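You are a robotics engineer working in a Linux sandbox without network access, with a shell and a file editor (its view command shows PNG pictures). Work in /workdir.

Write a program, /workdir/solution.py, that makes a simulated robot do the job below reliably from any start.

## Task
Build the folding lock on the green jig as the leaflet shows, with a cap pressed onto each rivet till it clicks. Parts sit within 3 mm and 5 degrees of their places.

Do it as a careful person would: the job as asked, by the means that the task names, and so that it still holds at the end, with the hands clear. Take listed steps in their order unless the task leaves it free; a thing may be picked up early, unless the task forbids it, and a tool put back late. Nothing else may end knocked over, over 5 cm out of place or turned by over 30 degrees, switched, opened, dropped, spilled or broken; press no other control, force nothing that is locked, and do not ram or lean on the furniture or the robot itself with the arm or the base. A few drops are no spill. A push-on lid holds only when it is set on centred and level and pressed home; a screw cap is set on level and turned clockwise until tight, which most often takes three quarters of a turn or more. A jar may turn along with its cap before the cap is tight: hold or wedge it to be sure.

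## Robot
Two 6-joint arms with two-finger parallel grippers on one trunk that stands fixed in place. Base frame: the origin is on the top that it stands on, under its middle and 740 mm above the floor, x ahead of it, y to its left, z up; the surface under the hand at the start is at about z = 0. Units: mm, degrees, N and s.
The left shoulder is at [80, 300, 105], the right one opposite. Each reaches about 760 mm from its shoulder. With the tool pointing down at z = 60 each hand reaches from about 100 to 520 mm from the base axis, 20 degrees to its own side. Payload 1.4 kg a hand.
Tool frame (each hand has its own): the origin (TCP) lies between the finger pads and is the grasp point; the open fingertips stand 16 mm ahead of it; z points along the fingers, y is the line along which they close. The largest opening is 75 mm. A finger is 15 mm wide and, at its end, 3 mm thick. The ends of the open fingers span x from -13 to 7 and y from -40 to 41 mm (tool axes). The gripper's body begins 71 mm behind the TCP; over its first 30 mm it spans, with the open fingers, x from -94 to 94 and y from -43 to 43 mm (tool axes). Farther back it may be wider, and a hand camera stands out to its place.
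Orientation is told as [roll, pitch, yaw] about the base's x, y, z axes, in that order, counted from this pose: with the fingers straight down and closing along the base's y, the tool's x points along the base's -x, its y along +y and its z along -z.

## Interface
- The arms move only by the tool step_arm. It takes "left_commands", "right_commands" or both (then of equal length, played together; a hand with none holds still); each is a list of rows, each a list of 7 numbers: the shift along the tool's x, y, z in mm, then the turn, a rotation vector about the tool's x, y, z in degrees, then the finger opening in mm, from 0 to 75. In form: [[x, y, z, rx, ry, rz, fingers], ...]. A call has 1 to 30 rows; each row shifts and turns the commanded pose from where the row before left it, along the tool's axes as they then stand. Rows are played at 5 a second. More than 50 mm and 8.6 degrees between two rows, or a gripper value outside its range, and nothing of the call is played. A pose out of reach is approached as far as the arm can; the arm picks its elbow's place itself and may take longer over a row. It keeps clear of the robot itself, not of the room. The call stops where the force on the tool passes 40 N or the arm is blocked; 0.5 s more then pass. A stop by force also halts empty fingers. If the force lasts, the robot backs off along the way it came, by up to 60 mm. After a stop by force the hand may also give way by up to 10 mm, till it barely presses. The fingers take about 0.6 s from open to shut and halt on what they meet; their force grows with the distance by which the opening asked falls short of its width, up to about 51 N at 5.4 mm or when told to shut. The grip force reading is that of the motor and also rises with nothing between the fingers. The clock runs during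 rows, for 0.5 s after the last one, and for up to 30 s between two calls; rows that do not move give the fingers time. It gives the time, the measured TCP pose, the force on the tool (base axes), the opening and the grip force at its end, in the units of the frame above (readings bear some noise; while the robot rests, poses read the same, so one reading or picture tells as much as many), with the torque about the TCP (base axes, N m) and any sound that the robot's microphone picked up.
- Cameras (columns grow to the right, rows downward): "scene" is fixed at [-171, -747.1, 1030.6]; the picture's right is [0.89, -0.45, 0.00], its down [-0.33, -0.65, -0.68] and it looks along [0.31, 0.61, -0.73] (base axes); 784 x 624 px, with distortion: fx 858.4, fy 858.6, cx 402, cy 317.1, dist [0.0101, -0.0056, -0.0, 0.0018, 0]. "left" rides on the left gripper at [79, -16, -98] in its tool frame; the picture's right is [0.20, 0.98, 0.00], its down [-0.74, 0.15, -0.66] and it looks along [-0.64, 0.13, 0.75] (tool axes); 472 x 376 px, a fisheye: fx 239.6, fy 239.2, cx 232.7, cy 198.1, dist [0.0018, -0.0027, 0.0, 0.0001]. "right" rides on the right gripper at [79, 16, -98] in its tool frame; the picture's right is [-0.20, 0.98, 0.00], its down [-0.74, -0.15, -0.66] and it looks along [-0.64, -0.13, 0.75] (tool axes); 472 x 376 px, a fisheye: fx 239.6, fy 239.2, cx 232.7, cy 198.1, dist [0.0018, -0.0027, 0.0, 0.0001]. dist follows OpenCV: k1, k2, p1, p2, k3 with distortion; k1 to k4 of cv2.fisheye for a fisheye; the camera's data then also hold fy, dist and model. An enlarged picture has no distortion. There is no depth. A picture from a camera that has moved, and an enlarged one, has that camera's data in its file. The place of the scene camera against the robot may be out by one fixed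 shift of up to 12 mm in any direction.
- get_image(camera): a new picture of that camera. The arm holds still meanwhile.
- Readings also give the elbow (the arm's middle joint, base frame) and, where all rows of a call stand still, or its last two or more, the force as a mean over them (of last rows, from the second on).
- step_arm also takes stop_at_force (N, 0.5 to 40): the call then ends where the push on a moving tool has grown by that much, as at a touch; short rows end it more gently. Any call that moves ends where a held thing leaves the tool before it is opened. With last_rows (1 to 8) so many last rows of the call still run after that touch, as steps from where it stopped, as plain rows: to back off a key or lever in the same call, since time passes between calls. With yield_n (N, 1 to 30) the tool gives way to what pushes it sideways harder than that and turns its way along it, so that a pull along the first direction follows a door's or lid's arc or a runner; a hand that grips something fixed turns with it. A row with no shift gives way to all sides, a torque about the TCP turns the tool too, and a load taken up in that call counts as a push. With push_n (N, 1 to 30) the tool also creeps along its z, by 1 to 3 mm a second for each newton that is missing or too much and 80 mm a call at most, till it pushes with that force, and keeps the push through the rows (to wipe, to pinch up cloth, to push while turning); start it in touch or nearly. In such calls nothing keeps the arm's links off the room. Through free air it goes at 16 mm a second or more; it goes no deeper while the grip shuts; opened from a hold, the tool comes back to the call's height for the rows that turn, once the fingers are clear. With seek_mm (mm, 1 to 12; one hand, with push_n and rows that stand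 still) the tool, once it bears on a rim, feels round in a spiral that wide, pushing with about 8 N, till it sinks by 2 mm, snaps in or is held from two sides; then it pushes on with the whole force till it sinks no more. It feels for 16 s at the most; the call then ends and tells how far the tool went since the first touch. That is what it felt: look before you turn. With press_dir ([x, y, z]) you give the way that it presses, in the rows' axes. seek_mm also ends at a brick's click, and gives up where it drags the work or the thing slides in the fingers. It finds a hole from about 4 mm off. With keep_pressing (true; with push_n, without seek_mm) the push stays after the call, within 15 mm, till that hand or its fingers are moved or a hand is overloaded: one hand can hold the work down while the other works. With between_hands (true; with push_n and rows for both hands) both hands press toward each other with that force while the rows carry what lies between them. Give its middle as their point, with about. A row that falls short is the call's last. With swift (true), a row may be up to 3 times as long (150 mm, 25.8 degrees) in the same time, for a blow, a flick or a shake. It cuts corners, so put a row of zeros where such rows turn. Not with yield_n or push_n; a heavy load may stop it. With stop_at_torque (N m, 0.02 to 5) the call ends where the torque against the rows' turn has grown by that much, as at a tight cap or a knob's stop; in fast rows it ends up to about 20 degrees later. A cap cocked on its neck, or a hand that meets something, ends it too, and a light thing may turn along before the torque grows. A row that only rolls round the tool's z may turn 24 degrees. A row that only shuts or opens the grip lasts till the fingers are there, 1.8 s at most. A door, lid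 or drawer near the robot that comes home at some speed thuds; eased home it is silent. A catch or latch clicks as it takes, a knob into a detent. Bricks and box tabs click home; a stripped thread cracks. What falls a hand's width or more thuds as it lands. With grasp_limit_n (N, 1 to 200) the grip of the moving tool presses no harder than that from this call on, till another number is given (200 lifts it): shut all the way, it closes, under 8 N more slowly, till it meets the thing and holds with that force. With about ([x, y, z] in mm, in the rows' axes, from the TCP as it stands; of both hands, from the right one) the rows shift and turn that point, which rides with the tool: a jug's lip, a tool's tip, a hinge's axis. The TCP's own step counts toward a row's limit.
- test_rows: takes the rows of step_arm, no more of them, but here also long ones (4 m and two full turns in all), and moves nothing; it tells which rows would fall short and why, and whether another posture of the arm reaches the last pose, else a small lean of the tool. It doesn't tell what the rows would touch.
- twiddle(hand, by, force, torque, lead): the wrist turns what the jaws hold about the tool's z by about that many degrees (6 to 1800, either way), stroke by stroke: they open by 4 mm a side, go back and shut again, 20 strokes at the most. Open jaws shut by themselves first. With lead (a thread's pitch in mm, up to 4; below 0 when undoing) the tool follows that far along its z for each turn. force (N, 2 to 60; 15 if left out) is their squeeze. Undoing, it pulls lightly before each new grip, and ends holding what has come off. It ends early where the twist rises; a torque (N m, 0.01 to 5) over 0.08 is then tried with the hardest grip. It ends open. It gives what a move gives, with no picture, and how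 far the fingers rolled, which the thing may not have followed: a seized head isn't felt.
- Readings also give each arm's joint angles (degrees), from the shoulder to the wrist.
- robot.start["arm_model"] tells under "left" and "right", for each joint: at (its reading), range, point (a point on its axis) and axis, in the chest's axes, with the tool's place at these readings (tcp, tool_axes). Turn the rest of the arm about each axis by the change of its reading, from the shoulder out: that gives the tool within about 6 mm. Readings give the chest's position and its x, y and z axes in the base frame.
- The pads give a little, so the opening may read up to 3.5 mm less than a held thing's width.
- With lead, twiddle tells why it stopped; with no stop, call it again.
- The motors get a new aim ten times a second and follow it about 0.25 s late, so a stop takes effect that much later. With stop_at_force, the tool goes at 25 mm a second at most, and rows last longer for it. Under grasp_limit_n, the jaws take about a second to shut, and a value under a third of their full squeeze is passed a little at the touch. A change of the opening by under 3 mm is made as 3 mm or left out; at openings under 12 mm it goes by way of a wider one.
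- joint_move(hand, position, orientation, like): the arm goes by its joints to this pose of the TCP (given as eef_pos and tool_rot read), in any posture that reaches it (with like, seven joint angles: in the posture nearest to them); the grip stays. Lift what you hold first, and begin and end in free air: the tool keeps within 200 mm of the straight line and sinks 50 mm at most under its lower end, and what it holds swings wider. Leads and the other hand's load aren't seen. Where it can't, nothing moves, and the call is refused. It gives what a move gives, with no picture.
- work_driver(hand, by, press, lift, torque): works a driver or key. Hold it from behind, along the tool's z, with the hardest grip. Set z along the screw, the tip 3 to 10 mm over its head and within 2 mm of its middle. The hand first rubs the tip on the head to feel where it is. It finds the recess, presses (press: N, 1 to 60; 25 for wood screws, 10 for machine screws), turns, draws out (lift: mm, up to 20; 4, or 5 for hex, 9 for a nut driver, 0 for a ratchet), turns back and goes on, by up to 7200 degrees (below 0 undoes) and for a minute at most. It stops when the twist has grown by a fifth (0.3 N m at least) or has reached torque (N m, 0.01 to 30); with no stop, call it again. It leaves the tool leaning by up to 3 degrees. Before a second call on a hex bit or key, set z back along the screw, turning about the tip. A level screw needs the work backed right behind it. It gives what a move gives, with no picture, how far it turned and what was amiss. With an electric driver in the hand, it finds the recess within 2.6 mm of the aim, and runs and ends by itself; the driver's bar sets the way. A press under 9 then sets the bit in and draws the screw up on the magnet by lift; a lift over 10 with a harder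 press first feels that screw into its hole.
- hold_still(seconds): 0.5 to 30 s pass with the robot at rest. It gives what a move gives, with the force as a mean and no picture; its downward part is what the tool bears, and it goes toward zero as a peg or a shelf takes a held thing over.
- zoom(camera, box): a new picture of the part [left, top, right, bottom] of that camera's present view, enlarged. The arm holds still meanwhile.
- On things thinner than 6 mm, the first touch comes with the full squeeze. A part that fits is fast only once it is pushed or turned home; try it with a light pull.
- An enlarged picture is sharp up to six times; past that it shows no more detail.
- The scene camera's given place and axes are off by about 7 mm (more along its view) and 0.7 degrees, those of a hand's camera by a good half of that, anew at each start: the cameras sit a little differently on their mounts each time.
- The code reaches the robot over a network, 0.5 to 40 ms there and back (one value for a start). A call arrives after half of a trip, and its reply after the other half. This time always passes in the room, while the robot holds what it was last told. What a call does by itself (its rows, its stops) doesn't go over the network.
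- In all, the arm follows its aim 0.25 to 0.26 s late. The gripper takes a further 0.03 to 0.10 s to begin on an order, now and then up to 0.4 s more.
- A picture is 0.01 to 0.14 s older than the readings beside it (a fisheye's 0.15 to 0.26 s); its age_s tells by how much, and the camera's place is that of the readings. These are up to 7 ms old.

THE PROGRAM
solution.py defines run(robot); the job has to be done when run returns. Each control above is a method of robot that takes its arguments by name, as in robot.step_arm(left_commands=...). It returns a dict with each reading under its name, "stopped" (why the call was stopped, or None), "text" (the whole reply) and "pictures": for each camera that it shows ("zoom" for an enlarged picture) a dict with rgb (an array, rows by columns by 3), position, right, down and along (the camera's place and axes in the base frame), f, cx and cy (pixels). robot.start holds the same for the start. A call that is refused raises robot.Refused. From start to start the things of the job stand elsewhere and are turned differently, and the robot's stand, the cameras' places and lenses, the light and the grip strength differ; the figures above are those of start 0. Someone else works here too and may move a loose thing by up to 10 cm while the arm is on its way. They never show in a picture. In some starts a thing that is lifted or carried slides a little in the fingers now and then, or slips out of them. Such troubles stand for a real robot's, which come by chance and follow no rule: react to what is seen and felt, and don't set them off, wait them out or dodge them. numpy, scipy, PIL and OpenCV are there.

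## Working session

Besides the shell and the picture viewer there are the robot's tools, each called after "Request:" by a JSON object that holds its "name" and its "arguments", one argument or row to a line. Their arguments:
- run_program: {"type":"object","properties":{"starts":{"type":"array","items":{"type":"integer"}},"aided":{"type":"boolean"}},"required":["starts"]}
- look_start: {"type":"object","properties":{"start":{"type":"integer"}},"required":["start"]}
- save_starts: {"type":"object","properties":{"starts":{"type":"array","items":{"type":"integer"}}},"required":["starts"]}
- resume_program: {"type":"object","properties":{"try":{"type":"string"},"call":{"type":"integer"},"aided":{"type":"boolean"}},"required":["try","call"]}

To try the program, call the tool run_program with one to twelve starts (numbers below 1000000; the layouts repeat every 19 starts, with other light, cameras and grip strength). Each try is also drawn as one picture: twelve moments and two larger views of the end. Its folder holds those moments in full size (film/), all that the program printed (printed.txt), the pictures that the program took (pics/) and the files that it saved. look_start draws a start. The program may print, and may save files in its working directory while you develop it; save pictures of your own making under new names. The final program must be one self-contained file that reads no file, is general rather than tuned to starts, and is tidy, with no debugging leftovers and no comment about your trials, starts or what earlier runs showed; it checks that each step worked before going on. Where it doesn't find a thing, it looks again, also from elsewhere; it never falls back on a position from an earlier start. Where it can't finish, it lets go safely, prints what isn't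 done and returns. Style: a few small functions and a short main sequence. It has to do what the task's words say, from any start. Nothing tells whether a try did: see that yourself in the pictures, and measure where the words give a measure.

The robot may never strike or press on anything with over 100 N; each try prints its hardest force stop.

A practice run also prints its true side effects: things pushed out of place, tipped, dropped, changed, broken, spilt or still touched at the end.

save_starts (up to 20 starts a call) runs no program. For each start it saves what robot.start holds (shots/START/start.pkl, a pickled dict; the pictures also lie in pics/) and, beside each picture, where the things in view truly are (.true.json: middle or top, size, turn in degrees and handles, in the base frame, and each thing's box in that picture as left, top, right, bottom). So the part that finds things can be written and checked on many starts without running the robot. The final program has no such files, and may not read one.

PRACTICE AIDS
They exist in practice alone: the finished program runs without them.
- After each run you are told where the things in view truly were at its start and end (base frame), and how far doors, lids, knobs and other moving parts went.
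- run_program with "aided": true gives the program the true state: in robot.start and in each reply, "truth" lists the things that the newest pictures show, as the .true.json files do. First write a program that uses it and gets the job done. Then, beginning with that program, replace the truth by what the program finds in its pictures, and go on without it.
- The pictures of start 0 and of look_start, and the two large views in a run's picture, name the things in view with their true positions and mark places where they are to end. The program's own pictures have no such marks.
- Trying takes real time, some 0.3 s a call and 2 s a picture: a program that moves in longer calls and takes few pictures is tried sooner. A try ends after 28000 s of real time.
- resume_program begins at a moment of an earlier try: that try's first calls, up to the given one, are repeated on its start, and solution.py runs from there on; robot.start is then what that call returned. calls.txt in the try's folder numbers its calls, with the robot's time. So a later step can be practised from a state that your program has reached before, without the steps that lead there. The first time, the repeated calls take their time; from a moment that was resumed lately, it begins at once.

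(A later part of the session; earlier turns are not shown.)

```bash
cd /workdir && cat src/p7_scan.py src/p8_plan.py
```

```text
# ---------------------------------------------------------------- mapping the top

TRAY = [(slab(299, 189, 0.3, 8, 5), np.eye(4))]
LEAFLET = [(Shape([at_height(outline(0, 297, 210, 1, 1), 0)], spacing=5), shift(z=4.5) @ turn(Y, -60.5))]
RAILS = 17.0  # the level of the links on their rack
FLAT = [5, 5, 0.3, 0.1, 0.1, 3]  # the spread of a pose on a known level


def mosaic(views, z):
    """The level z as the nearest views show it: redness, blueness and brightness against the bare top."""
    pictures, distances = np.zeros((3, len(views), *PLAN.shape[:2]), np.float16), []
    for n, view in enumerate(views):
        picture, seen = from_above(view, z)
        pictures[:, n] = np.moveaxis(picture, -1, 0)
        distances.append(np.where(seen, norm(PLAN - view.eye[:2], axis=-1), 999).astype(np.int16))
    used = distances < np.minimum(450, np.min(distances, 0) + 130)
    middle, seen = np.maximum(0, used.sum(0) - 1)[None] // 2, used.any(0)
    red, blue, bright = (np.take_along_axis(np.sort(np.where(used, p, 99), 0), middle, 0)[0].astype(float) for p in pictures)
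    return seen * red, seen * blue, seen * (bright - np.median(bright[seen & (PLAN[..., 0] < 400)]))


def depth_in(mask):
    """How far each cell lies inside a mask, in mm."""
    return cv2.distanceTransform(mask.astype(np.uint8), cv2.DIST_L2, 5).clip(0, 1000) * CELL


def patches(mask, least, thinnest, gaps=0.0):
    """The patches of a mask of at least so many square mm, without their thin parts and with their gaps filled."""
    mask = depth_in(depth_in(depth_in(mask) <= thinnest / 2) <= (thinnest + gaps) / 2) > gaps / 2
    count, labels, stats, _ = cv2.connectedComponentsWithStats(mask.astype(np.uint8))
    return [labels == i for i in range(1, count) if stats[i, 4] * CELL ** 2 > least]


def place_of(patch):
    """The middle of a patch, with x along its length."""
    points = PLAN[patch]
    return shift(*points.mean(0)) @ turn(Z, heading(np.linalg.eigh(np.cov(points.T))[1][:, 1]))


def leaflet_heights(bench, views):
    """The leaflet stands somewhere beyond the jig."""
    far_end = carry(bench.jig, JIG[7][0].corners)[:, 0].max()
    places = [shift(far_end + x, bench.jig[1, 3] + y) for x in (20, 80, 140) for y in range(-150, 151, 60)]
    fit = find(closest(views, np.array([far_end, bench.jig[1, 3], 0]), 24)[::3], LEAFLET, places, [40, 40, 0, 0, 0, 4], 5, [10, 10, 2, 0.3, 1, 3])
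    if fit.match < 0.42:
        return np.clip(2 * (PLAN[..., 0] - far_end), 0, 400)
    x, y, _ = carry(inv(fit.pose), at_height(PLAN.reshape(-1, 2), 0)).T.reshape(3, *PLAN.shape[:2])
    return widened(np.clip(6 + 1.8 * x, 0, 270) * (abs(y) < 210), 4)


def map_tall_things(bench, views):
    """The leaflet and any heap of cloth."""
    red = mosaic(views, 8)[0]
    bench.tall = np.maximum(TRUNK, leaflet_heights(bench, views))
    for patch in patches((red < -0.3) & (bench.tall == 0) & (widened(stacked(0, moved(bench.jig, JIG)), 20) == 0), 2500, 8, 30):
        bench.tall = np.maximum(bench.tall, patch * np.minimum(130, 40 + 2 * depth_in(patch)))


def map_boards(bench, views):
    """The wooden boards on which the parts lie."""
    red, blue, _ = mosaic(views, 8)
    bench.boards = []
    for patch in patches((red - blue > 0.28) & (red < 0.7), 20000, 10, 44):
        poses = place_of(patch) @ turn(Z, [-12, -6, 0, 6, 12])
        pose = find(closest(views, poses[0, :3, 3], 6), TRAY, poses, [30, 30, 0, 0, 0, 3], 3, FLAT).pose
        bench.boards.append((TRAY[0][0], shift(*pose[:2, 3], 1) @ turn(Z, heading(pose[:3, 0]))))


# ---------------------------------------------------------------- finding the parts

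def shadow(view, corners, z):
    """The cells of the level z that some corners cover in a view."""
    way = corners - view.eye
    return covered(view.eye + way * (z - view.eye[2]) / way[:, 2:])


def peaks(rank, least, apart):
    """The cells in which a map is highest within so many mm, the highest first."""
    cells = np.argwhere((rank > least) & (rank == widened(rank, apart)))
    return tuple(cells[np.argsort(-rank[tuple(cells.T)])].T)


def link_suspects(bench, views):
    """The poses on the plan of bars that are darker or greyer than what lies beside them; known parts are painted out."""
    red, _, bright = mosaic(views, 16)
    shade, bare = bright + 1.5 * abs(red), widened(stacked(0, [part.piece for part in bench.loose]), 2) == 0
    shade = np.where(bare, shade, blurred(shade * bare, 30) / blurred(bare, 30)).astype(np.float32)
    yaws, contrasts = np.arange(0, 180, 10), []
    for yaw in yaws:
        x, y = np.tensordot(turn(Z, -yaw)[:2, :2], (np.indices((81, 81)) - 40) * CELL, 1)
        zones = ((abs(x) < 75) & (abs(y - middle) < half) for middle, half in ((0, 9), (-21, 4), (21, 4)))
        bar, *sides = (cv2.filter2D(shade, -1, zone / zone.sum()) for zone in zones)
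        contrasts.append(np.quantile(sides, 0.25, 0) - bar)
    cells = peaks(np.max(contrasts, 0).astype(np.float32) * bench.area, 0.1, 22)
    places = shift(*PLAN[cells].T) @ turn(Z, yaws[np.argmax(contrasts, 0)[cells]])
    built = [bench.jig @ slot.pose for slot in bench.built if slot.kind is LINK]
    return [place for place in places
            if not any(norm(place[:2, 3] - link[:2, 3]) < 25 and abs(place[:3, 0] @ link[:3, 0]) > 0.97 for link in built)]


def head_suspects(bench, views):
    """The poses on the plan of large orange patches."""
    red = mosaic(views, 20)[0]
    wood = np.percentile(red[bench.levels() == 9], 75) if bench.boards else 0.35
    return [place_of(patch) for patch in patches((red > wood + 0.11) & (bench.tall == 0), 1000, 14, 4)]


def oddness(bench, view, z):
    """How much each place differs from the surface that it is on, times how well the view tells that, and that weight."""
    picture, seen = from_above(view, z)
    coarse = np.clip(picture * [100, 100, 40] + [128, 128, 0], 0, 255).astype(np.uint8)
    slabs = [carry(pose, shape.corners) for shape, pose in bench.slabs]
    bare = ~np.any([shadow(view, corners, z) for corners in slabs], 0)
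    for shape, pose in moved(bench.jig, bench.assembly) + [part.piece for part in bench.loose if not part.kind.round]:
        if shape is not JIG[7][0]:
            seen &= ~shadow(view, carry(pose, shape.corners), z)
    odd, told = np.zeros(seen.shape), np.zeros(seen.shape)
    neutral = (np.indices(seen.shape).sum(0) % 2 * 255).astype(np.uint8)[..., None]
    for surface in [bare] + [shadow(view, corners[corners[:, 2] > 5], z) for corners in slabs]:
        inside = depth_in(surface & seen) > 2.5
        usual = cv2.medianBlur(np.where(inside[..., None], coarse, neutral), 21).astype(np.float32)
        odd, told = odd + inside * norm((coarse - usual) / [67, 67, 40], axis=-1), told + inside
    weight = told * np.exp(-norm(PLAN - view.eye[:2], axis=-1) / 70)
    return odd * weight, weight


def small_suspects(bench, views):
    """Spots that differ from their surface, the plainest first, as points."""
    total = sum(np.array(oddness(bench, view, 10)) for view in views)
    odd = blurred(total[0], 4) / (blurred(total[1], 4) + 0.02)
    on_jig, orange = bench.levels() == BOARD, [slot.piece for slot in bench.built if slot.kind in (CAP, HEAD)]
    odd += blurred(mosaic(views, 30)[0] > 0.4, 4) * on_jig * (widened(stacked(0, moved(bench.jig, orange)), 10) == 0)
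    apart = depth_in(stacked(bench.tall, [part.piece for part in bench.loose if not part.kind.round]) == 0)
    cells = peaks((odd * (apart > 5) * bench.area).astype(np.float32), 0.13, 16)
    rank = (odd * np.clip(apart / 30, 0, 1) * np.where(on_jig, 0.5, 1))[cells]
    return at_height(PLAN[cells][np.argsort(-rank)], 12)


def looks_like(view, kind, pose):
    """Whether a part's colour is there: caps and the head are orange, the rest is grey."""
    inside = carry(pose, kind.middle + 0.8 * (kind.shape.corners - kind.middle))
    logs = np.log(sample(view.rgb, view.project(inside)[None])[0] + 4.0)
    if kind is RIVET:
        return np.median(np.ptp(logs, axis=1)) < 0.25
    return kind is LINK or np.percentile(logs[:, 0] - logs[:, 2], 85) > 0.6


def levels_for(bench, kind, place, reach):
    """The levels on which a part could lie near a pose on the plan."""
    ground = stacked(bench.levels(), moved(bench.jig, [slot.piece for slot in bench.built if slot.kind is LINK]))
    levels = set(ground[cell_of(carry(place, at_height(circle(reach + 5), 0)))].round())
    if not kind.round and max(levels) >= BOARD:
        levels |= {BOARD + 4, BOARD + 11, BOARD + 18, BOARD + 25}
    return levels | ({RAILS} if kind is LINK and 9 in levels else set())


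def recognise(bench, views, kind, place, reach):
    """The best fit of a part of some kind near a pose on the plan, whichever way up and on whichever level it lies."""
    levels, around = levels_for(bench, kind, place, reach), moved(bench.jig, [slot.piece for slot in bench.built])
    yaws, pitch, fits = [-6, 6, 174, 186] if kind is LINK else np.arange(0, 360, 20), 1.3 if kind.round else 2.5, []
    for rest in kind.rests:
        for level in levels:
            poses = place @ kind.grounded(kind.lying(rest, yaws), level)
            reaches = [reach, reach, 0, 0, 0, 0 if len(poses) == 1 else 7 if kind is LINK else 10]
            fits.append(find(views, kind.pieces, poses, reaches, pitch, [4, 4, 0.7, 1, 1, 8], around, 6))
    best = max([Fit(place)] + [fit for fit in fits if fit.length and looks_like(views[0], kind, fit.pose)], key=lambda fit: fit.evidence)
    if (len(levels) > 1 or BOARD in levels) and 0 < best.match < 0.62:
        lean = 24 if kind.round else 10
        leaning = find(views, kind.pieces, [best.pose], [6, 6, 0, lean, lean, 0], pitch, [4, 4, 3, 6, 6, 6], around)
        best = leaning if leaning.match > best.match + 0.06 else best
    return best


def visits(bench, points, within):
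    """Brings a camera near to each of some points; yields its arm and the numbers of the points that are then in view."""
    places = [vantages(bench, arm) for arm in bench.arms]
    distances = [sight(arm, q, points) for arm, q in zip(bench.arms, places)]
    least = np.array([np.maximum(d.min(0), within - 25) + norm(points - SHOULDER[arm.hand], axis=1) / 100
                      for arm, d in zip(bench.arms, distances)])
    for n, (arm, q) in enumerate(zip(bench.arms, places)):
        near = (distances[n] < least[n] + 25) & (least.argmin(0) == n)
        while near.any():
            best = np.argmax(near.sum(1) - norm(q - arm.q, axis=1) / 100 - 9 * ~near.any(1))
            arm.grip = 75.0
            travel(bench, arm, arm.tool_at(q[best]))
            yield arm, np.flatnonzero(near[best])
            near &= ~near[best]


def missing(bench, kind):
    known = bench.built + bench.loose + [arm.load for arm in bench.arms if arm.load]
    return sum(slot.kind is kind for slot in SLOTS) - sum(part.kind is kind for part in known)


def admit(bench, fits, margin=0.0):
    """Adds parts to the loose ones, the best fit first, if some are missing and no known part is in their place."""
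    for kind, fit in sorted(fits, key=lambda f: -f[1].match):
        part, others = Part(kind, fit.pose), bench.loose + [Part(slot.kind, bench.jig @ slot.pose) for slot in bench.built]
        taken = stacked(0, [other.piece for other in others])[cell_of(part.middle)] > part.middle[2]
        if fit.match > kind.least_match + margin and missing(bench, kind) > 0 and not taken:
            bench.loose.append(part)


def find_large_parts(bench, views):
    for kind, suspects, spare in ((HEAD, head_suspects, 3), (LINK, link_suspects, 2), (LINK, link_suspects, 10)):
        if missing(bench, kind) > 0:
            places = suspects(bench, views)[:missing(bench, kind) + spare]
            admit(bench, [(kind, recognise(bench, closest(views, carry(p, [0, 0, 20]), 3), kind, p, 20)) for p in places])


def find_small_parts(bench, views):
    """Looks closely at the spots that stand out, and at last at the rings and rivets that should be free."""
    slots = [carry(bench.jig, slot.middle) for slot in bench.open_slots if slot.kind.round]
    spots, fits = np.vstack([small_suspects(bench, views)[:30], *slots[:6]]), []
    while len(spots) and (wanted := missing(bench, RIVET) + missing(bench, CAP)) > 0:
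        batch, spots = spots[:wanted + 2], spots[wanted + 2:]
        for arm, numbers in visits(bench, batch, 120):
            for spot in batch[numbers]:
                view = arm.zoom(spot[None], 26)
                fits += [(kind, recognise(bench, [view], kind, shift(*spot[:2]), 15)) for kind in (RIVET, CAP)]
        admit(bench, fits, 0.1)
    admit(bench, fits)


def follow_jig(bench, views):
    """Searches for the jig if it is no longer where it was."""
    views = closest(views, bench.jig[:3, 3], 6)
    if refine(views, bench.assembly, bench.jig, FLAT, reach=3).match < 0.25:
        poses = [shift(x, y) @ bench.jig @ turn(Z, yaw) for x in (-70, 0, 70) for y in (-70, 0, 70) for yaw in range(-30, 31, 10)]
        fit = find(views, bench.assembly, poses, [50, 50, 0, 0, 0, 5], 4, FLAT, tries=4)
        bench.jig = fit.pose if fit.match > 0.33 else bench.jig
# ---------------------------------------------------------------- choosing grasps and places to change hands

HOVER = 45.0  # mm above a grasp or a place from which the hand comes down
HOP = 2.0  # the cost of setting a part down and picking it up again
LEANS = np.arange(-18, 19, 6)  # a part that is let go leaning by so much falls onto its face
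ASIDE = np.vstack([[0, 0], circle(2.5, count=8)[1:]])  # in a tight spot the fingers may miss a part's middle by so much


def efforts(arm, heights, kind, poses, grasps, whim, slack=0.0):
    """For each pose of a part and each grasp: how awkward it is for an arm, and the tool's pose, a little higher if need be."""
    tools = poses.astype(np.float32)[:, None, None] @ (kind.spins @ grasps[:, None]).astype(np.float32)
    costs = np.full(tools.shape[:3], np.inf)
    points, maps = hand_points(kind.opening), [widened(heights, 2), widened(heights, 7) + NEAR_TRUNK]
    upright = np.argwhere((tools[..., 2, 2] < -np.cos(np.radians(46 + 2.5 * slack))) & (abs(tools[..., 2, 1]) < 0.55))
    for some in np.array_split(upright, 1 + len(upright) // 1500):
        some = tuple(some.T)
        room = np.minimum(*(joint_room(arm.hand, arm.motors_for(shift(z=z) @ tools[some])) for z in (0, HOVER)))
        some, room = tuple(index[room > 3.5 - slack] for index in some), room[room > 3.5 - slack]
        rise, squeeze = (np.maximum(0, overlap(m, tools[some], points) + 1.3) for m in maps)
        pitch, roll = np.degrees(np.arcsin(tools[some][:, 2, :2].T))
        costs[some] = (((pitch - 5) / 28) ** 2 + (roll / 15) ** 2 + 3 * np.exp((4 - room) / 4)
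                       + (rise / 3) ** 2 + np.minimum(squeeze - rise, 5) / 2.5 + np.where(rise > 3.5 + slack, np.inf, whim(len(rise))))
        tools[(*some, 2, 3)] += rise
    best = costs.argmin(2)[..., None]
    return np.take_along_axis(costs, best, 2)[..., 0], np.take_along_axis(tools, best[..., None, None], 2)[:, :, 0]


def resting_places(bench, kind):
    """Poses in which a part could lie on the bare top, most of them between the arms."""
    spots = bench.random.permutation(PLAN[::5, ::5][(bench.area & (FROM_SHOULDER > 150) & (FROM_SHOULDER < 400))[::5, ::5]])
    ways = np.vstack([kind.lying(rest, np.arange(0, 360, 30)) for rest in kind.rests])
    places = shift(*spots.T)[:, None] @ ways
    free = overlap(widened(bench.heights(), 14), places.reshape(-1, 4, 4), kind.shape.corners[::9]).reshape(-1, len(ways)) < 0.5
    shared = np.max([norm(spots - p[:2], axis=1) for p in SHOULDER.values()], 0) < 470
    chosen = np.r_[np.flatnonzero(free.any(1) & shared)[:18], np.flatnonzero(free.any(1) & ~shared)[:6]]
    return places[chosen][free[chosen]]


class Plan:
    """What it costs to bring a part into a slot, set down on the way as often as need be; with no slot, to put it aside."""

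    def __init__(self, bench, kind, slot=None):
        self.bench, self.kind, self.slot = bench, kind, slot
        self.whim = lambda count: bench.failures * bench.random.exponential(3, count)  # after a failure, try other ways
        self.places, grasps = resting_places(bench, kind), kind.grasps
        apart = step_between(*(np.stack(np.broadcast_arrays(grasps[:, None], grasps)).reshape(2, -1, 4, 4)))
        lean = norm(apart[:, 3:], axis=1).reshape(len(grasps), -1)
        leaning = np.where((lean < 1 + self.kind.round * LEANS.max()) & (norm(apart[:, :3], axis=1) < 5).reshape(lean.shape), (lean / 18) ** 2, np.inf)
        there = np.array([efforts(arm, bench.heights(), self.kind, self.places, grasps, self.whim)[0] for arm in bench.arms])
        direct = np.array([self.fitting(arm, grasps, 0)[0] for arm in bench.arms])
        self.held = direct
        for _ in range(4):
            self.lying = HOP + (there + self.held[:, None] + kind.risks).min((0, 2)) if slot else np.zeros(len(self.places))
            via = (there + self.lying[:, None]).min(1, initial=np.inf)
            self.held = np.minimum(direct, (via[:, None] + leaning).min(2))

    def fitting(self, arm, grasps, slack):
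        """For each grasp: the cost of putting the part straight into the slot, and the tool's pose."""
        if not self.slot:
            return np.full(len(grasps), np.inf), grasps
        goal = Part(self.kind, self.bench.jig @ self.slot.pose)
        heights = np.where(covered(goal.corners), BOARD, self.bench.heights())
        costs, tools = efforts(arm, heights, self.kind, goal.pose[None], grasps, self.whim, slack)
        return 2 * costs[0], tools[0]

    def picking(self, part):
        """The least cost for a loose part, with the arm and the pose of its tool."""
        options = []
        for arm, held in zip(self.bench.arms, self.held):
            costs, tools = efforts(arm, self.bench.heights(part), self.kind, shift(*ASIDE.T) @ part.pose, self.kind.grasps, self.whim)
            costs += held + self.kind.risks + norm(ASIDE, axis=1, keepdims=True)
            options.append((costs.min(), arm, tools[np.unravel_index(costs.argmin(), costs.shape)]))
        return min(options, key=lambda option: option[0])

    def releasing(self, arm):
        """For the part in a hand: the tool's pose at which to let go, and how the part then lies, or None in its slot."""
        grasp, middle = inv(arm.load.pose), shift(*self.kind.middle)
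        leans = LEANS if self.kind.round else np.zeros(1)
        costs, tools = efforts(arm, self.bench.heights(), self.kind, self.places, middle @ turn(Y, leans) @ inv(middle) @ grasp, self.whim, 2.5)
        costs += (leans / 18) ** 2 + self.lying[:, None]
        direct, tool = self.fitting(arm, grasp[None], 2.5)
        if direct[0] < costs.min(initial=np.inf):
            return tool[0], None
        if np.isinf(costs).all():
            raise Trouble(f"there is no place for the {self.kind.name}")
        place, lean = np.unravel_index(costs.argmin(), costs.shape)
        return tools[place, lean], self.places[place]
```

```bash
cd /workdir && cat src/p9_work.py
```

```text
# ---------------------------------------------------------------- handling the parts

def differs(a, b, mm, degrees):
    step = step_between(a, b)
    return norm(step[:3]) > mm or norm(step[3:]) > degrees


def examine(bench, arm, part):
    """Takes a close look at how a loose part lies."""
    place = shift(*part.middle[:2]) @ turn(Z, heading(part.pose[:3, 1]) - 90)
    fit = recognise(bench, [arm.zoom(part.corners, 14)], part.kind, place, 12)
    if fit.match < part.kind.least_match:
        raise Lost(f"a {part.kind.name} is no longer where it was")
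    part.pose = fit.pose


def check_grip(arm):
    low, high = arm.load.kind.widths
    if not low < arm.opening < high:
        name, arm.load = arm.load.kind.name, None
        raise Lost(f"the {name} is not between the fingers")


def squared(hold):
    """Between flat pads a part lies centred, and square to the line along which they close."""
    pitch = np.degrees(np.arctan2(hold[0, 2], hold[2, 2]))
    return shift(hold[0, 3], 0, hold[2, 3]) @ turn(Y, pitch) @ turn(Z, 180 * (hold[1, 1] < 0))


def measure_hold(arm, view):
    """Finds how the part sits in the fingers."""
    check_grip(arm)
    view = copy(view)
    view.pose, view.solids = arm.camera, fingers(view.opening)
    arm.load.pose = track([view], arm.load.kind.pieces, squared(arm.load.pose), [7, 0, 7, 0, 18, 0], [1.5, 0.4, 1.5, 0.3, 2, 0.5]).pose


def look_at_load(arm):
    measure_hold(arm, arm.zoom(carry(arm.tool, arm.load.corners), 9))


def pick(bench, arm, part, tool):
    """Picks a part up, unless it turns out to lie differently."""
    arm.grip, before = part.kind.opening, copy(part)
    travel(bench, arm, shift(z=HOVER) @ tool)
    examine(bench, arm, part)
    if differs(before.pose, part.pose, 7, 7):
        return
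    tool = shift(*part.middle) @ turn(Z, heading((part.pose @ inv(before.pose))[:3, 0])) @ shift(*-before.middle) @ tool
    arm.approach(shift(z=part.corners[:, 2].max() + 18 - tool[2, 3]) @ tool, 1.0)
    arm.descend(shift(z=-1.3) @ tool)
    arm.set_grip(0)
    bench.loose.remove(part)
    arm.load, arm.clicked = Part(part.kind, squared(inv(arm.tool) @ part.pose)), False
    check_grip(arm)
    arm.glide(shift(z=HOVER) @ tool, 15)
    look_at_load(arm)


def let_go(arm):
    """Opens the fingers and lifts them."""
    tool, opening, arm.load = arm.tool, arm.load.kind.opening, None
    arm.set_grip(opening)
    arm.glide(shift(z=HOVER) @ tool, 15)


def set_down(bench, arm, tool, place):
    """Sets the part on the bare top, unless it has slid in the fingers on the way."""
    before = arm.load.pose
    travel(bench, arm, shift(z=HOVER) @ tool)
    look_at_load(arm)
    if differs(before, arm.load.pose, 2.5, 5):
        return
    tool = shift(z=max(0, -carry(tool, arm.load.corners)[:, 2].min())) @ tool
    arm.approach(shift(z=8) @ tool, 1.5)
    arm.descend(tool)
    bench.loose.append(Part(arm.load.kind, place))
    let_go(arm)


# ---------------------------------------------------------------- building a part in

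def sight_jig(bench, arm, views, jig):
    """Where the jig is from this arm's present pose; it is searched for unless `jig` comes from a sighting just before."""
    marks = JIG + [slot.piece for slot in bench.built if slot.kind.round]
    cover = moved(jig, [slot.piece for slot in bench.built if not slot.kind.round])
    cover += moved(arm.tool, [arm.load.piece]) if arm.load else []
    reaches = np.multiply([4.5, 4.5, 3, 0, 0, 0], jig is bench.jig)
    fit = find(views, marks, [jig], reaches, 1.5, [1.5, 1.5, 1.5, 0.4, 0.4, 0.4], cover)
    if fit.match < 0.25:
        raise Lost("the jig is no longer where it was")
    return fit.pose


def sight_slot(bench, arm, slot, jig):
    """Measures the hold and the jig's pose in the same pictures."""
    views = [arm.look(), arm.zoom(np.vstack([carry(arm.tool, arm.load.corners), carry(jig, slot.corners)]), 10)]
    measure_hold(arm, views[1])
    return sight_jig(bench, arm, views, jig)


def sits(bench, arm, slot, jig):
    """Whether a close look shows a built part in its slot."""
    views = [arm.look(), arm.zoom(carry(jig, slot.corners), 10)]
    jig = sight_jig(bench, arm, views, jig)
    around = moved(jig, JIG + [other.piece for other in bench.built if other is not slot])
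    fit = track(views[1:], slot.kind.pieces, jig @ slot.pose, [4, 4, 0, 0, 0, 0], [1.5, 1.5, 0.4, 0.7, 0.7, 1], around)
    return fit.match > 0.22 and not differs(jig @ slot.pose, fit.pose, 3, 5)


def push(arm, tool, force):
    """Presses down at a pose with some force; gives by how much the tool stays above it."""
    arm.follow([arm.motors_for(tool) + arm.trail + arm.strain([0, 0, -force])], 8)
    return arm.tool[2, 3] - tool[2, 3]


def press_till_click(arm, tool, forces):
    for force in forces:
        if not arm.clicked:
            with suppress(Trouble):
                push(arm, tool, force)
    arm.glide(tool)


def press_with_fingertips(arm, cap, tool):
    """For a cap that is too stiff to be pressed home while it is gripped."""
    arm.set_grip(0)
    tip = carry(tool, [np.clip(-40 * tool[2, 0], -4, 4), 0, 15])
    tool = shift(*carry(cap, [0, 0, 14]) - tip) @ tool
    arm.approach(shift(z=5) @ tool, 0.8)
    press_till_click(arm, tool, (8, 16, 24, 30, 36, 40))
    arm.glide(shift(z=HOVER) @ tool, 15)
    arm.set_grip(CAP.opening)


def insert(arm, slot, tool):
    """Lowers the part onto its place; whether it has gone down all the way."""
    arm.glide(tool, 4)
    return push(arm, tool, 3) < min(3.5, slot.entry / 2) or arm.clicked


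def finish(bench, arm, slot, tool, jig):
    """Presses a cap home, lets go, and checks that the part sits."""
    press_till_click(arm, tool, (10, 15, 20, 25) if slot.kind is CAP else ())
    bench.built.append(slot)
    let_go(arm)
    if not arm.clicked and not sits(bench, arm, slot, jig):
        bench.built.remove(slot)
        raise Lost(f"{slot.name} does not sit in its place")
    if slot.kind is CAP and not arm.clicked:
        press_with_fingertips(arm, jig @ slot.pose, tool)
        if not arm.clicked:
            print(f"Not done: {slot.name} is on its rivet but was not heard to click.")


def build_in(bench, arm, slot, tool):
    """Lines the part up over its ring or rivet and lowers it, a little to the side each time it has caught on the rim."""
    goal = inv(bench.jig) @ tool @ arm.load.pose
    goal[:3, 3] = slot.pose[:3, 3]
    travel(bench, arm, shift(z=HOVER) @ tool)
    jig, misses = bench.jig, 0
    for _ in range(14):
        jig = sight_slot(bench, arm, slot, jig)
        aside = carry(turn(Z, 137 * misses), [0.9 * (misses > 1), 0, 0])
        tool = shift(*aside) @ jig @ goal @ inv(arm.load.pose)
        above = shift(z=slot.entry + 3) @ tool
        astray = carry(above, arm.load.corners) - carry(arm.tool, arm.load.corners)
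        if norm(astray * [1, 1, 0.3], axis=1).max() < 1.6:
            if insert(arm, slot, tool):
                return finish(bench, arm, slot, tool, jig)
            misses += 1
            arm.glide(shift(z=6) @ above)
        arm.approach(above, 0.6)
    raise Lost(f"{slot.name} does not go in")


# ---------------------------------------------------------------- the job

def deliver(bench, plan, parts):
    """Brings the part in a hand, or else the handiest of some parts, to the plan's goal; whether any was within reach."""
    for _ in range(14):
        if arm := bench.holder:
            tool, place = plan.releasing(arm)
            if place is None:
                build_in(bench, arm, plan.slot, tool)
                return True
            set_down(bench, arm, tool, place)
            if not arm.load and not plan.slot:
                return True
            parts = bench.loose[-1:]
        else:
            cost, arm, tool, part = min(((*plan.picking(part), part) for part in parts), key=lambda o: o[0], default=[np.inf] * 4)
            if np.isinf(cost):
                return False
            pick(bench, arm, part, tool)
    raise Trouble(f"no {plan.kind.name} came nearer to its place")


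def near(bench, corners, mm):
    """The loose parts within so many mm of some corners, seen from above."""
    zone = widened(covered(corners), mm) > 0
    return [part for part in bench.loose if (covered(part.corners) & zone).any()]


def fill(bench, slot):
    """Puts a part into a slot; what lies in the way of that is put aside first."""
    if not bench.holder:
        for part in near(bench, carry(bench.jig, slot.corners), 10):
            deliver(bench, Plan(bench, part.kind), [part])
    parts = [part for part in bench.loose if part.kind is slot.kind]
    if deliver(bench, Plan(bench, slot.kind, slot), parts):
        return
    neighbours = [other for part in bench.loose if part.kind is slot.kind for other in near(bench, part.corners, 25) if other is not part]
    if not any(deliver(bench, Plan(bench, other.kind), [other]) for other in neighbours):
        raise Lost(f"there is no {slot.kind.name} within reach")


def inspect(bench):
    """Gives the built parts that are out of place, seen from two sides. Unless a cap holds them, they are loose again."""
    fast = [slot for slot in bench.built if any(slot.meets(cap) for cap in bench.built if cap.kind is CAP)]
    faulty = [slot for slot in bench.built if not (slot.kind is RIVET and slot in fast)]
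    for _ in range(2):
        places = visits(bench, carry(bench.jig, [slot.middle for slot in faulty]), 110) if faulty else []
        faulty = [faulty[n] for arm, numbers in places for n in numbers if not sits(bench, arm, faulty[n], bench.jig)]
    for n, slot in enumerate(SLOTS):
        bared = any(slot.meets(lower) and lower not in bench.built for lower in SLOTS[:n])
        if slot in bench.built and slot not in fast and (slot in faulty or bared):
            bench.built.remove(slot)
    return faulty


def scan(bench):
    """Looks the top over, from new places each time, for the jig, what is built on it and all other parts."""
    views = [arm.look() for arm, _ in visits(bench, at_height(PLAN[::20, ::20][bench.area[::20, ::20]], 10), 170)]
    follow_jig(bench, views)
    inspect(bench)
    bench.loose = []
    map_boards(bench, views)
    find_large_parts(bench, views)
    find_small_parts(bench, views)


def back_off(bench):
    """Lifts the working hand after a mishap."""
    for arm in bench.arms:
        if not arm.parked:
            if not arm.load:
                arm.set_grip(max(arm.grip, min(75, arm.opening + 12)))
            arm.glide(shift(z=max(0, 75 - arm.tool[2, 3])) @ arm.tool)
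            if arm.load:
                check_grip(arm)


def empty_hands(bench):
    if bench.holder:
        deliver(bench, Plan(bench, bench.holder.load.kind), [])


def survey(bench):
    """Finds the jig, gauges the arms on it and maps what has to be kept clear of; whether that has worked."""
    try:
        views = gauge(bench)
        map_tall_things(bench, [view.arm.locate(view) for view in views])
        return True
    except (Trouble, bench.robot.Refused) as trouble:
        print("Trouble:", trouble)
        return False


def build(bench, mishaps=30):
    """Fills the slots in their order. After a mishap the hand backs off, and if a part is lost the top is looked over anew."""
    lost, shaken = not bench.loose, False
    while bench.open_slots and mishaps > 0 and bench.failures < 8:
        try:
            if shaken:
                back_off(bench)
            if lost:
                empty_hands(bench)
                scan(bench)
            lost = shaken = False
            if bench.open_slots == CAP_SLOTS and not bench.holder and inspect(bench):
                raise Lost("the chain is not ready for its caps")
            fill(bench, bench.open_slots[0])
            bench.failures = 0
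        except (Trouble, bench.robot.Refused) as trouble:
            print("Trouble:", trouble)
            mishaps, bench.failures = mishaps - 1, bench.failures + 1
            lost, shaken = lost or isinstance(trouble, Lost), True


def withdraw(bench):
    """Sets down what is still held and takes both hands away."""
    for _ in range(3):
        with suppress(Trouble, bench.robot.Refused):
            back_off(bench)
            empty_hands(bench)
            for arm in bench.arms:
                park(bench, arm)
            break


def run(robot):
    bench, faulty = Bench(robot), []
    try:
        if any(survey(bench) for _ in range(4)):
            build(bench)
            with suppress(Trouble, robot.Refused):
                faulty = inspect(bench)
    finally:
        withdraw(bench)
    undone = [slot.name for slot in SLOTS if slot in faulty or slot not in bench.built]
    print("Not done: " + ", ".join(undone) if undone else "All parts are in their places.")
```

```bash
cd /workdir && cat dev/log.py dev/dbg.py dev/lib.py dev/l.sh dev/m2.py dev/tr.py dev/p5.py dev/p7.py; ls dev runs
```

```text
import pickle as _pickle
np.set_printoptions(precision=2,suppress=True,linewidth=200)
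class Log:
    def __init__(s,robot): s.r=robot;s.log=[];s.Refused=robot.Refused;s.start=robot.start;s.tag=None;s.log.append(('start',{},s.strip(robot.start),None))
    def strip(s,r): return {k:(v if k!='pictures' else {c:{a:b for a,b in p.items() if a!='rgb'} for c,p in v.items()}) for k,v in r.items()}
    def __getattr__(s,n):
        def f(**k):
            r=getattr(s.r,n)(**k);s.log.append((n,k,s.strip(r),s.tag));return r
        return f
    def save(s): _pickle.dump(s.log,open('log.pkl','wb'))
import os as _os, time as _time
_K={k.name:k for k in (RIVET,CAP,LINK,HEAD)};_R={'n':0,'base':0,'t0':_time.time()}
def calls(b): return _R['base']+len(b.robot.log)-1
_print=print
def say(*a):
    with open('dbg.txt','a') as f: _print('[%d]'%(_R['base']+len(_R['robot'].log)-1),*a,file=f)
def print(*a): say(*a);_print('[%d]'%(_R['base']+len(_R['robot'].log)-1),*a,flush=True)
def save_state(b,what):
    s=dict(arms=[{k:getattr(a,k) for k in('errors','tint','lens','lag','aim','trail','grip','parked','mount','clicked')}|{'load':a.load and (a.load.kind.name,a.load.pose)} for a in b.arms],
      jig=b.jig,failures=b.failures,boards=[p for _,p in b.boards],built=[SLOTS.index(x) for x in b.built],loose=[(p.kind.name,p.pose) for p in b.loose],tall=b.tall.astype(np.float16),random=b.random)
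    if _os.path.exists('states.pkl') or True:
        _R.setdefault('states',{})[calls(b)]=_pickle.dumps({**s,'tall':None,'arms':[{**a,'lens':None} for a in s['arms']]})
        _pickle.dump((_R['states'],s['tall'],[a['lens'] for a in s['arms']]),open('states.pkl','wb'))
def load_state(robot,run,call):
    states,tall,lenses=_pickle.load(open(f'/workdir/runs/{run}/states.pkl','rb'));s=_pickle.loads(states[call])
    robot.start=dict(robot.start,pictures={'right':lenses[0],'left':lenses[1]});b=Bench(robot)
    for a,d,l in zip(b.arms,s['arms'],lenses):
        a.__dict__.update(d);a.lens=l;a.load=d['load'] and Part(_K[d['load'][0]],d['load'][1])
    b.jig,b.tall,b.random=s['jig'],tall.astype(np.float32),s['random'];b.boards=[(TRAY[0][0],p) for p in s['boards']]
    b.built=[SLOTS[i] for i in s['built']];b.loose=[Part(_K[k],p) for k,p in s['loose']];_R['base']=call
    return b
def _shot(name,view,items,text=''):
    im=view.rgb[...,::-1].astype(np.float32);im=np.clip(im*min(3,230/np.percentile(im,99)),0,255).astype(np.uint8).copy()
    for (pieces,pose,around),col in zip(items,[(0,255,255),(255,0,255),(255,255,0)]):
        e=Edges(view,pieces,pose,around)
        for u in view.project(carry(pose,e.points[e.sharp])): cv2.circle(im,tuple(int(x) for x in np.rint(u*8)),6,col,-1,cv2.LINE_AA,3)
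    n=_R['base']+len(_R['robot'].log)-1;cv2.putText(im,'%d %s %s'%(n,name,text),(4,16),0,.55,(255,255,255),2)
    _os.makedirs('dbg',exist_ok=True);cv2.imwrite('dbg/%04d_%s.jpg'%(n,name),im)
def _ypr(t): return np.array([heading(-t[:3,0]),np.degrees(np.arcsin(t[2,0])),np.degrees(np.arcsin(t[2,1]))]).round()
_find=find
def find(views,pieces,poses,*a,**k):
    f=_find(views,pieces,poses,*a,**k);_R['last']=(views,pieces,f,a[3] if len(a)>3 else k.get('around',()));return f
_track=track
def track(views,pieces,*a,**k):
    f=_track(views,pieces,*a,**k);_R['last']=(views,pieces,f,a[3] if len(a)>3 else ());return f
_recognise=recognise
def recognise(bench,views,kind,place,reach):
    f=_recognise(bench,views,kind,place,reach);_R['rec']=(views,f);return f
_examine=examine
def examine(bench,arm,part):
    before=part.pose
    try: _examine(bench,arm,part)
    finally:
        v,f=_R['rec'];say('  examine %.2f'%f.match,step_between(before,f.pose));_shot('exam',v[0],[(part.kind.pieces,f.pose,())],'%.2f'%f.match)
_measure_hold=measure_hold
def measure_hold(arm,views):
    before=arm.load.pose;r=_measure_hold(arm,views);v,p,f,_=_R['last']
    say('  hold %.2f w%.1f'%(f.match,arm.opening),step_between(before,f.pose)@base_axes(before).T);_shot('hold',v[-1],[(p,f.pose,())],'%.2f'%f.match);return r
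_sight_jig=sight_jig
def sight_jig(bench,arm,views,jig):
    try: return _sight_jig(bench,arm,views,jig)
    finally:
        v,p,f,around=_R['last'];_R['jig']=f.pose;say('  jig %.2f %.0f'%(f.match,f.length),'at tool',carry(f.pose@inv(jig),arm.tool[:3,3])-arm.tool[:3,3],step_between(jig,f.pose)[3:])
        _shot('jigw',v[0],[(p,f.pose,around)],'%.2f'%f.match);_shot('jigz',v[-1],[(p,f.pose,around)])
_pick=pick
def pick(bench,arm,part,tool):
    save_state(bench,'pick');say('pick',arm.hand,part.kind.name,part.middle,'tilt %.0f'%angle_between(part.pose[:3,2],np.array([0,0,1])),'ypr',_ypr(tool));_pick(bench,arm,part,tool)
_set_down=set_down
def set_down(bench,arm,tool,place):
    save_state(bench,'down');say('down',arm.hand,place[:3,3],'tilt %.0f'%angle_between(place[:3,2],np.array([0,0,1])),'ypr',_ypr(tool));_set_down(bench,arm,tool,place)
_build_in=build_in
def build_in(bench,arm,slot,tool):
    save_state(bench,'build');_R['slot']=slot.name;say('BUILD',arm.hand,slot.name,'ypr',_ypr(tool),'t=%.0f real %.0f'%(arm.reply['t'],_time.time()-_R['t0']));_build_in(bench,arm,slot,tool)
_approach=Arm.approach
def approach(self,tool,tol):
    n=len(self.robot.log);_approach(self,tool,tol);say('  approach x%d'%(len(self.robot.log)-n),step_between(tool,self.tool)@base_axes(tool).T)
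Arm.approach=approach
_push=push
def push(arm,tool,force):
    g=_push(arm,tool,force);t=arm.reply['text']
    say('  push %d: gap %.1f'%(force,g),(arm.tool-tool)[:2,3],arm.reply[arm.hand+'_contact_force'],arm.reply.get('heard',''),'w%.1f'%arm.opening);return g
_sits=sits
def sits(bench,arm,slot,jig):
    ok=_sits(bench,arm,slot,jig);v,p,f,around=_R['last'];d=step_between(_R['jig']@slot.pose,f.pose)
    say('  seat',slot.name,'OK' if ok else 'BAD','%.2f %.0f'%(f.match,f.length),d);_shot('seat',v[-1],[(p,f.pose,around)],'%.2f %s'%(f.match,ok));return ok
_descend=Arm.descend
def descend(self,tool):
    n=len(self.robot.log);_descend(self,tool);say('  descend x%d'%(len(self.robot.log)-n),(self.tool-tool)[:3,3])
Arm.descend=descend
_fingertips=press_with_fingertips
def press_with_fingertips(*a): say('  fingertips');_fingertips(*a)
_admit=admit
def admit(bench,fits,margin=0):
    n=len(bench.loose);_admit(bench,fits,margin)
    for p in bench.loose[n:]: say('  admit',p.kind.name,p.middle,'tilt %.0f'%angle_between(p.pose[:3,2],np.array([0,0,1])),'%.2f'%[f for k,f in fits if f.pose is p.pose][0].match)
def verdict(robot):
    T={}
    for c in('scene',):
        t=robot.get_image(camera=c).get('truth')
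        if not t: return
    J=[x for x in t if 'jig' in x['name']][0];W=shift(*J['centre'][:2])@turn(Z,J['yaw']);bad=[]
    for s in SLOTS[6:]:
        c=carry(W,s.middle+(s.pose[:3,0]*16.4 if s.kind is HEAD else 0));key={'rivet':'steel','cap':'cap','link':'black','lock head':'head'}[s.kind.name]
        m=min([x for x in t if key in x['name']],key=lambda x:norm(x['centre']-c),default=None)
        if m is None or norm(m['centre']-c)>3.2 or m['tilt']>4: bad.append((s.name,m and (np.round(m['centre']-c).tolist(),m['tilt'])))
    print('VERDICT','ok' if not bad else bad[:4],len(bad))
_scan=scan
def scan(bench):
    save_state(bench,'scan');_scan(bench);say('scan missing',[missing(bench,k) for k in _K.values()],'real %.0f'%(_time.time()-_R['t0']))
_inspect=inspect
def inspect(bench):
    f=_inspect(bench);say('inspect',len(bench.built),'faulty',[s.name for s in f]);return f
_follow=follow_jig
def follow_jig(bench,views):
    j=bench.jig;_follow(bench,views)
    if bench.jig is not j: print('jig moved',step_between(j,bench.jig))
_run,_Bench,_survey,_build=run,Bench,survey,build
def build(bench): _build(bench,MISHAPS)
def run(robot):
    global Bench,survey
    robot=_R['robot']=Log(robot)
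    try:
        if RESUME:
            b=load_state(robot,*RESUME);Bench=lambda r:b;survey=lambda b:True
        _run(robot)
        print('t %.0f real %.0f'%(robot.log[-1][2].get('t',0) or robot.log[-2][2].get('t',0),_time.time()-_R['t0']));verdict(robot)
    finally: robot.save()
import sys,os,json,glob,pickle,time
import numpy as np
np.set_printoptions(precision=2,suppress=True,linewidth=190)
for _f in sorted(glob.glob('/workdir/src/p*.py')): exec(compile(open(_f).read(),_f,'exec'))
def loadpic(f):
    d=json.load(open(f[:-4]+'.json'));d['rgb']=cv2.imread(f)[...,::-1].copy();return d
def picpose(p):
    T=shift(*p['position']);U,_,V=np.linalg.svd(np.array([p['right'],p['down'],p['along']]).T);T[:3,:3]=U@V;return T
def picfiles(run,log):
    fs=sorted([f for f in glob.glob(run+'/pics/*.png') if not os.path.basename(f).startswith('000')],key=lambda f:int(os.path.basename(f).split('_')[0]))
    idx=[i for i,l in enumerate(log) if l[0] in('get_image','zoom')]
    return dict(zip(idx,fs))
def overlay(view,items,k=2,gain=None,text=''):
    im=view.rgb[...,::-1].astype(np.float32);g=gain or min(3,230/np.percentile(im,99));im=cv2.resize(np.clip(im*g,0,255).astype(np.uint8),None,fx=k,fy=k,interpolation=cv2.INTER_CUBIC)
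    for (pieces,pose,around),col in zip(items,[(0,255,255),(255,0,255),(255,255,0),(0,0,255)]*9):
        e=Edges(view,pieces,pose,around)
        for u in view.project(carry(pose,e.points[e.sharp])): cv2.circle(im,tuple(int(x) for x in np.rint(((u+.5)*k-.5)*8)),5 if k>1 else 4,col,-1,cv2.LINE_AA,3)
    for i,t in enumerate(text.split('\n')): cv2.putText(im,t,(4,14+14*i),0,.45,(255,255,255),1)
    return im
def sheet(ims,out,cols=3,scale=1):
    h=max(i.shape[0] for i in ims);w=max(i.shape[1] for i in ims);M=np.zeros((-(-len(ims)//cols)*h,cols*w,3),np.uint8)
    for n,i in enumerate(ims): r,c=divmod(n,cols);M[r*h:r*h+i.shape[0],c*w:c*w+i.shape[1]]=i
    cv2.imwrite(out,M if scale==1 else cv2.resize(M,None,fx=scale,fy=scale,interpolation=cv2.INTER_AREA))
I4=np.eye(4)
class Replay:
    """plays a logged run back, ignoring the arguments"""
    class Refused(Exception): pass
    def __init__(s,run):
        s.log=pickle.load(open(run+'/log.pkl','rb'));s.files=picfiles(run,s.log);s.i=0;s.run=run
        s.start=dict(s.log[0][2]);s.start['pictures']={c:dict(p,rgb=cv2.imread(f'{run}/pics/000_{c}.png')[...,::-1].copy()) for c,p in s.start['pictures'].items()}
    def reply(s,i):
        r=dict(s.log[i][2])
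        if i in s.files: r['pictures']={c:dict(p,rgb=cv2.imread(s.files[i])[...,::-1].copy()) for c,p in r['pictures'].items()}
        return r
    def __getattr__(s,n):
        def f(**k):
            s.i+=1;assert s.log[s.i][0]==n,(s.i,n,s.log[s.i][0]);return s.reply(s.i)
        return f
def rundir(st,first=12):
    return [d for d in sorted(glob.glob(f'/workdir/runs/*_start{st}')) if int(os.path.basename(d)[:3])>=first][0]
def logged_views(run):
    r=Replay(run);arms={h:Arm(r,h) for h in('right','left')};views=[]
    for i,(n,k,rep,tag) in enumerate(r.log[1:],1):
        if n=='step_arm':
            for h in arms:
                if h+'_commands' in k: arms[h].take(rep)
        if n=='get_image': views.append(arms[k['camera']].view(r.reply(i)['pictures'][k['camera']]))
    return r,arms,views
TRUTH=pickle.load(open('/workdir/dev/truth.pkl','rb'))
def truth(st,name=''): return [t for t in TRUTH[st%19] if name in t['name']]
def calibrated(st,first=14):
    r,arms,views=logged_views(rundir(st,first));cal,jig=pickle.load(open(f'/workdir/tmp/cal{st}.pkl','rb'))
    for h,a in arms.items(): a.mount,a.errors=cal[h]
    for v in views: v.arm.locate(v)
    for a in arms.values(): gauge_tint(a,[v for v in views[:14] if v.arm is a])
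    b=Bench(r);b.arms=[arms['right'],arms['left']];b.jig=jig
    T=truth(st,'jig')[0];b.W=jig@inv(shift(*T['centre'][:2])@turn(Z,T['yaw']))
    return b,views
def show_plan(m):
    m=np.nan_to_num(m,nan=0);g=m[...,2];im=np.exp(np.dstack([m[...,1]+g,g,m[...,0]+g]))
    return np.clip(im*220/np.percentile(im,99),0,255).astype(np.uint8)[::-1,::-1].copy()
def plan_px(p,k=1):
    c=(np.asarray(p)[...,:2]-PLAN[0,0])/CELL;return np.stack([(PLAN.shape[1]-1-c[...,1]+.5)*k-.5,(PLAN.shape[0]-1-c[...,0]+.5)*k-.5],-1)
import resource
def rss(): return resource.getrusage(resource.RUSAGE_SELF).ru_maxrss//1024
def loaded(run):
    """bench and all views (with .tag, .i) of a run that saved cal.pkl"""
    r=Replay(run);arms={h:Arm(r,h) for h in('right','left')};views=[];cal,jig=pickle.load(open(run+'/cal.pkl','rb'))
    for h,a in arms.items(): a.mount,a.errors=cal[h]
    for i,(n,k,rep,tag) in enumerate(r.log[1:],1):
        if n=='step_arm':
            for h in arms:
                if h+'_commands' in k: arms[h].take(rep)
        if n in('get_image','zoom'):
            v=arms[k['camera']].view(r.reply(i)['pictures'][k['camera'] if n=='get_image' else 'zoom']);v.tag,v.i=tag,i;views.append(v)
    for a in arms.values(): gauge_tint(a,[v for v in views[:14] if v.arm is a])
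    b=Bench(r);b.arms=[arms['right'],arms['left']];b.jig=jig;st=int(run.rstrip('/').split('start')[1])
    T=truth(st,'jig')[0];b.W=jig@inv(shift(*T['centre'][:2])@turn(Z,T['yaw']))
    return b,views
_K={k.name:k for k in (RIVET,CAP,LINK,HEAD)}
def at(run,first,last):
    """bench at the last saved state <= first, and the views of the calls first..last"""
    run='/workdir/runs/'+run;r=Replay(run);states,tall,lenses=pickle.load(open(run+'/states.pkl','rb'))
    s=pickle.loads(states[max([c for c in states if c<=first] or [min(states)])]);b=Bench(r)
    for a,d in zip(b.arms,s['arms']): a.errors,a.tint,a.mount=d['errors'],d['tint'],d['mount'];a.load=d['load'] and Part(_K[d['load'][0]],d['load'][1])
    b.jig,b.tall,b.random=s['jig'],tall.astype(np.float32),s['random'];b.boards=[(TRAY[0][0],p) for p in s['boards']]
    b.built=[SLOTS[i] for i in s['built']];b.loose=[Part(_K[k],p) for k,p in s['loose']];arms={a.hand:a for a in b.arms};views=[]
    for i,(n,k,rep,tag) in enumerate(r.log[1:last+1],1):
        if n=='step_arm':
            for h in arms:
                if h+'_commands' in k: arms[h].take(rep)
        if n in('get_image','zoom') and i>=first and k['camera']!='scene':
            v=arms[k['camera']].view(r.reply(i)['pictures'][k['camera'] if n=='get_image' else 'zoom']);v.i,v.zoomed,v.truth=i,n=='zoom',rep.get('truth');views.append(v)
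    T=truth(int(run.split('start')[1]),'jig')[0];b.W=b.jig@inv(shift(*T['centre'][:2])@turn(Z,T['yaw']))
    return b,views
#!/bin/bash
# l.sh run from to [exclude]
awk -v a=$2 -v b=$3 '{n=substr($1,2)+0} n>=a&&n<=b' /workdir/runs/$1/dbg.txt | grep -v "${4:-approach\|descend\|jig \|admit}" | sed 's/  */ /g' | cut -c1-110
import sys,glob,cv2,numpy as np
# m2.py size run:call:pattern ...
S=int(sys.argv[1]);fs=[]
for a in sys.argv[2:]:
    run,calls,pat=a.split(':')
    for c in calls.split(','): fs+=sorted(glob.glob(f'/workdir/runs/{run}/dbg/{int(c):04d}_{pat}*.jpg'))
cols=1520//S;ims=[cv2.imread(f) for f in fs];ims=[cv2.resize(i,None,fx=S/max(i.shape),fy=S/max(i.shape),interpolation=cv2.INTER_AREA) for i in ims]
h=max(i.shape[0] for i in ims);M=np.zeros((-(-len(ims)//cols)*h,cols*S,3),np.uint8)
for n,i in enumerate(ims): r,c=divmod(n,cols);M[r*h:r*h+i.shape[0],c*S:c*S+i.shape[1]]=i
cv2.imwrite('/workdir/tmp/o.png',M);print(len(fs))
import pickle,sys
run=sys.argv[1];log=pickle.load(open(f'runs/{run}/log.pkl','rb'));key=sys.argv[2]
for i in map(int,sys.argv[3:]):
    n,k,r,_=log[i];print(i,n,r.get('left_opening'),r.get('right_opening'),r.get('heard'))
    for t in r.get('truth') or []:
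        if key in t['name']: print('    ',t['name'],t['centre'],t['yaw'],t['tilt'])
exec(open('dev/lib.py').read())
def ypr(t): return np.array([heading(-t[:3,0]),np.degrees(np.arcsin(t[2,0])),np.degrees(np.arcsin(t[2,1]))]).round()
def simulate(b,slot,noise=None):
    t0=time.time();plan=Plan(b,slot.kind,slot);parts=[p for p in b.loose if p.kind is slot.kind];s=f'{slot.name} [{len(plan.places)} {time.time()-t0:.1f}s]'
    for _ in range(10):
        if arm:=b.holder:
            try: tool,place=plan.releasing(arm)
            except Trouble as e: arm.load=None;return s+' TROUBLE'
            kind=arm.load.kind;arm.load=None
            if place is None: b.built.append(slot);return s+f' B{ypr(tool)[:2]}'
            s+=f' down{place[:2,3].round()}{ypr(tool)[:2]}';b.loose.append(Part(kind,place));parts=b.loose[-1:]
        else:
            cost,arm,tool,part=min(((*plan.picking(p),p) for p in parts),key=lambda o:o[0],default=[np.inf]*4)
            if np.isinf(cost): return s+' NONE'
            b.loose.remove(part);h=inv(tool)@part.pose
            if noise: m=shift(*part.kind.middle);h=h@m@shift(*noise.normal(0,1,3))@inv(m);h=shift(*carry(h,part.kind.middle))@turn(Y,noise.normal(0,2 if part.kind.round else .7))@shift(*-carry(h,part.kind.middle))@h
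            arm.load=Part(part.kind,h);s+=f' | {arm.hand[0]} {cost:.1f} {part.middle[:2].round()}{ypr(tool)[:2]}'
    b.holder and setattr(b.holder,'load',None)
    return s+' LOOP'
if __name__=='__main__':
    np.set_printoptions(formatter={'float':lambda v:'%d'%v})
    for a in sys.argv[1:]:
        run,call=a.split(':');b,_=at(run,int(call),0);print(a)
        for slot in b.open_slots: print('  ',simulate(b,slot,np.random.default_rng(1)),flush=True)
__name__='x';exec(open('dev/p5.py').read());__name__='__main__'
from multiprocessing import Pool
def one(a):
    run,kind=a;kind=_K[kind];b,_=at(run,sorted(pickle.load(open(f'runs/{run}/states.pkl','rb'))[0])[1],0);b.built=[];b.loose=[p for p in b.loose if not p.kind.round];rng=np.random.default_rng(0)
    slot=[s for s in SLOTS if s.kind is kind][2];plan=Plan(b,kind,slot);lev=b.levels();H=b.heights();out=[]
    tray=min(b.boards,key=lambda x:norm(x[1][:2,3]-[p for p in b.loose if p.kind is HEAD][0].pose[:2,3]))[1]
    while len(out)<150:
        x,y=rng.uniform([-190,-140],[190,140]);rest=kind.rests[rng.integers(len(kind.rests))]
        pose=shift(*carry(tray,[x,y,0])[:2])@turn(Z,rng.uniform(0,360))@rest;l=lev[cell_of(carry(pose,kind.middle))];pose=shift(z=l)@pose
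        if overlap(H,pose[None],kind.shape.corners*[.9,.9,1])[0]>1.2 or (l>0 and rng.random()<.7): continue
        p=Part(kind,pose);b.loose.append(p);c=plan.picking(p)[0];b.loose.remove(p);out.append((run,kind.name,x,y,*p.middle,angle_between(pose[:3,2],np.array([0,0,1])),heading((inv(tray)@pose)[:3,2]),c))
    return out
with Pool(2) as P: R=sum(P.map(one,[(f'021_start{s}',k) for s in(58,61,63,64,65) for k in('rivet','cap')]),[])
for k in('rivet','cap'):
    for tilt in(0,90,99,180):
        r=[x for x in R if x[1]==k and abs(x[7]-tilt)<2]
        if r: print(k,tilt,len(r),'inf',sum(np.isinf(x[-1]) for x in r),np.percentile([min(x[-1],99) for x in r],[50,90]))
np.set_printoptions(formatter={'float':lambda v:'%.0f'%v})
for x in [x for x in R if np.isinf(x[-1])][::3][:40]: print(x[0][-2:],x[1],np.array(x[2:-1]))
dev:
base.py
d1.py
dbg.py
dims.py
e1.py
e10.py
e11.py
e2.py
e3.py
e4.py
e4lib.py
e5.py
e6.py
e7.py
e8.py
e9.py
j1.py
k1.py
k2.py
k3.py
k4.py
l.sh
lib.py
log.py
m.py
m2.py
p5.py
p6.py
p7.py
s1.py
s10.py
s11.py
s12.py
s13.py
s14.py
s15.py
s16.py
s17.py
s18.py
s19.py
s2.py
s20.py
s21.py
s22.py
s23.py
s24.py
s25.py
s3.py
s4.py
s5.py
s6.py
s7.py
s8.py
s9.py
st.py
sub.py
t1.py
t2.py
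t3.py
t4.py
t5.py
t6.py
t7.py
t8.py
tr.py
truth.pkl
vis0.py

runs:
002_start17
003_start17
004_start17
006_start28
006_start36
007_start36
008_start36
009_start36
010_start36
011_start36
012_start0
012_start1
012_start2
012_start3
012_start4
012_start5
012_start6
012_start7
012_start8
012_start9
013_start10
013_start11
013_start12
013_start13
013_start14
013_start15
013_start16
013_start17
013_start18
014_start20
014_start21
014_start22
014_start23
014_start25
014_start26
014_start32
014_start36
015_start38
015_start39
015_start40
015_start44
015_start47
015_start49
015_start52
015_start54
016_start39
016_start41
017_start38
017_start39
017_start49
017_start54
018_start38
018_start39
019_start38
019_start39
019_start49
019_start54
020_start38
021_start58
021_start59
021_start60
021_start61
021_start62
021_start63
021_start64
021_start65
022_start38
023_start66
023_start67
023_start68
023_start69
023_start70
023_start71
023_start72
023_start73
023_start74
023_start75
```

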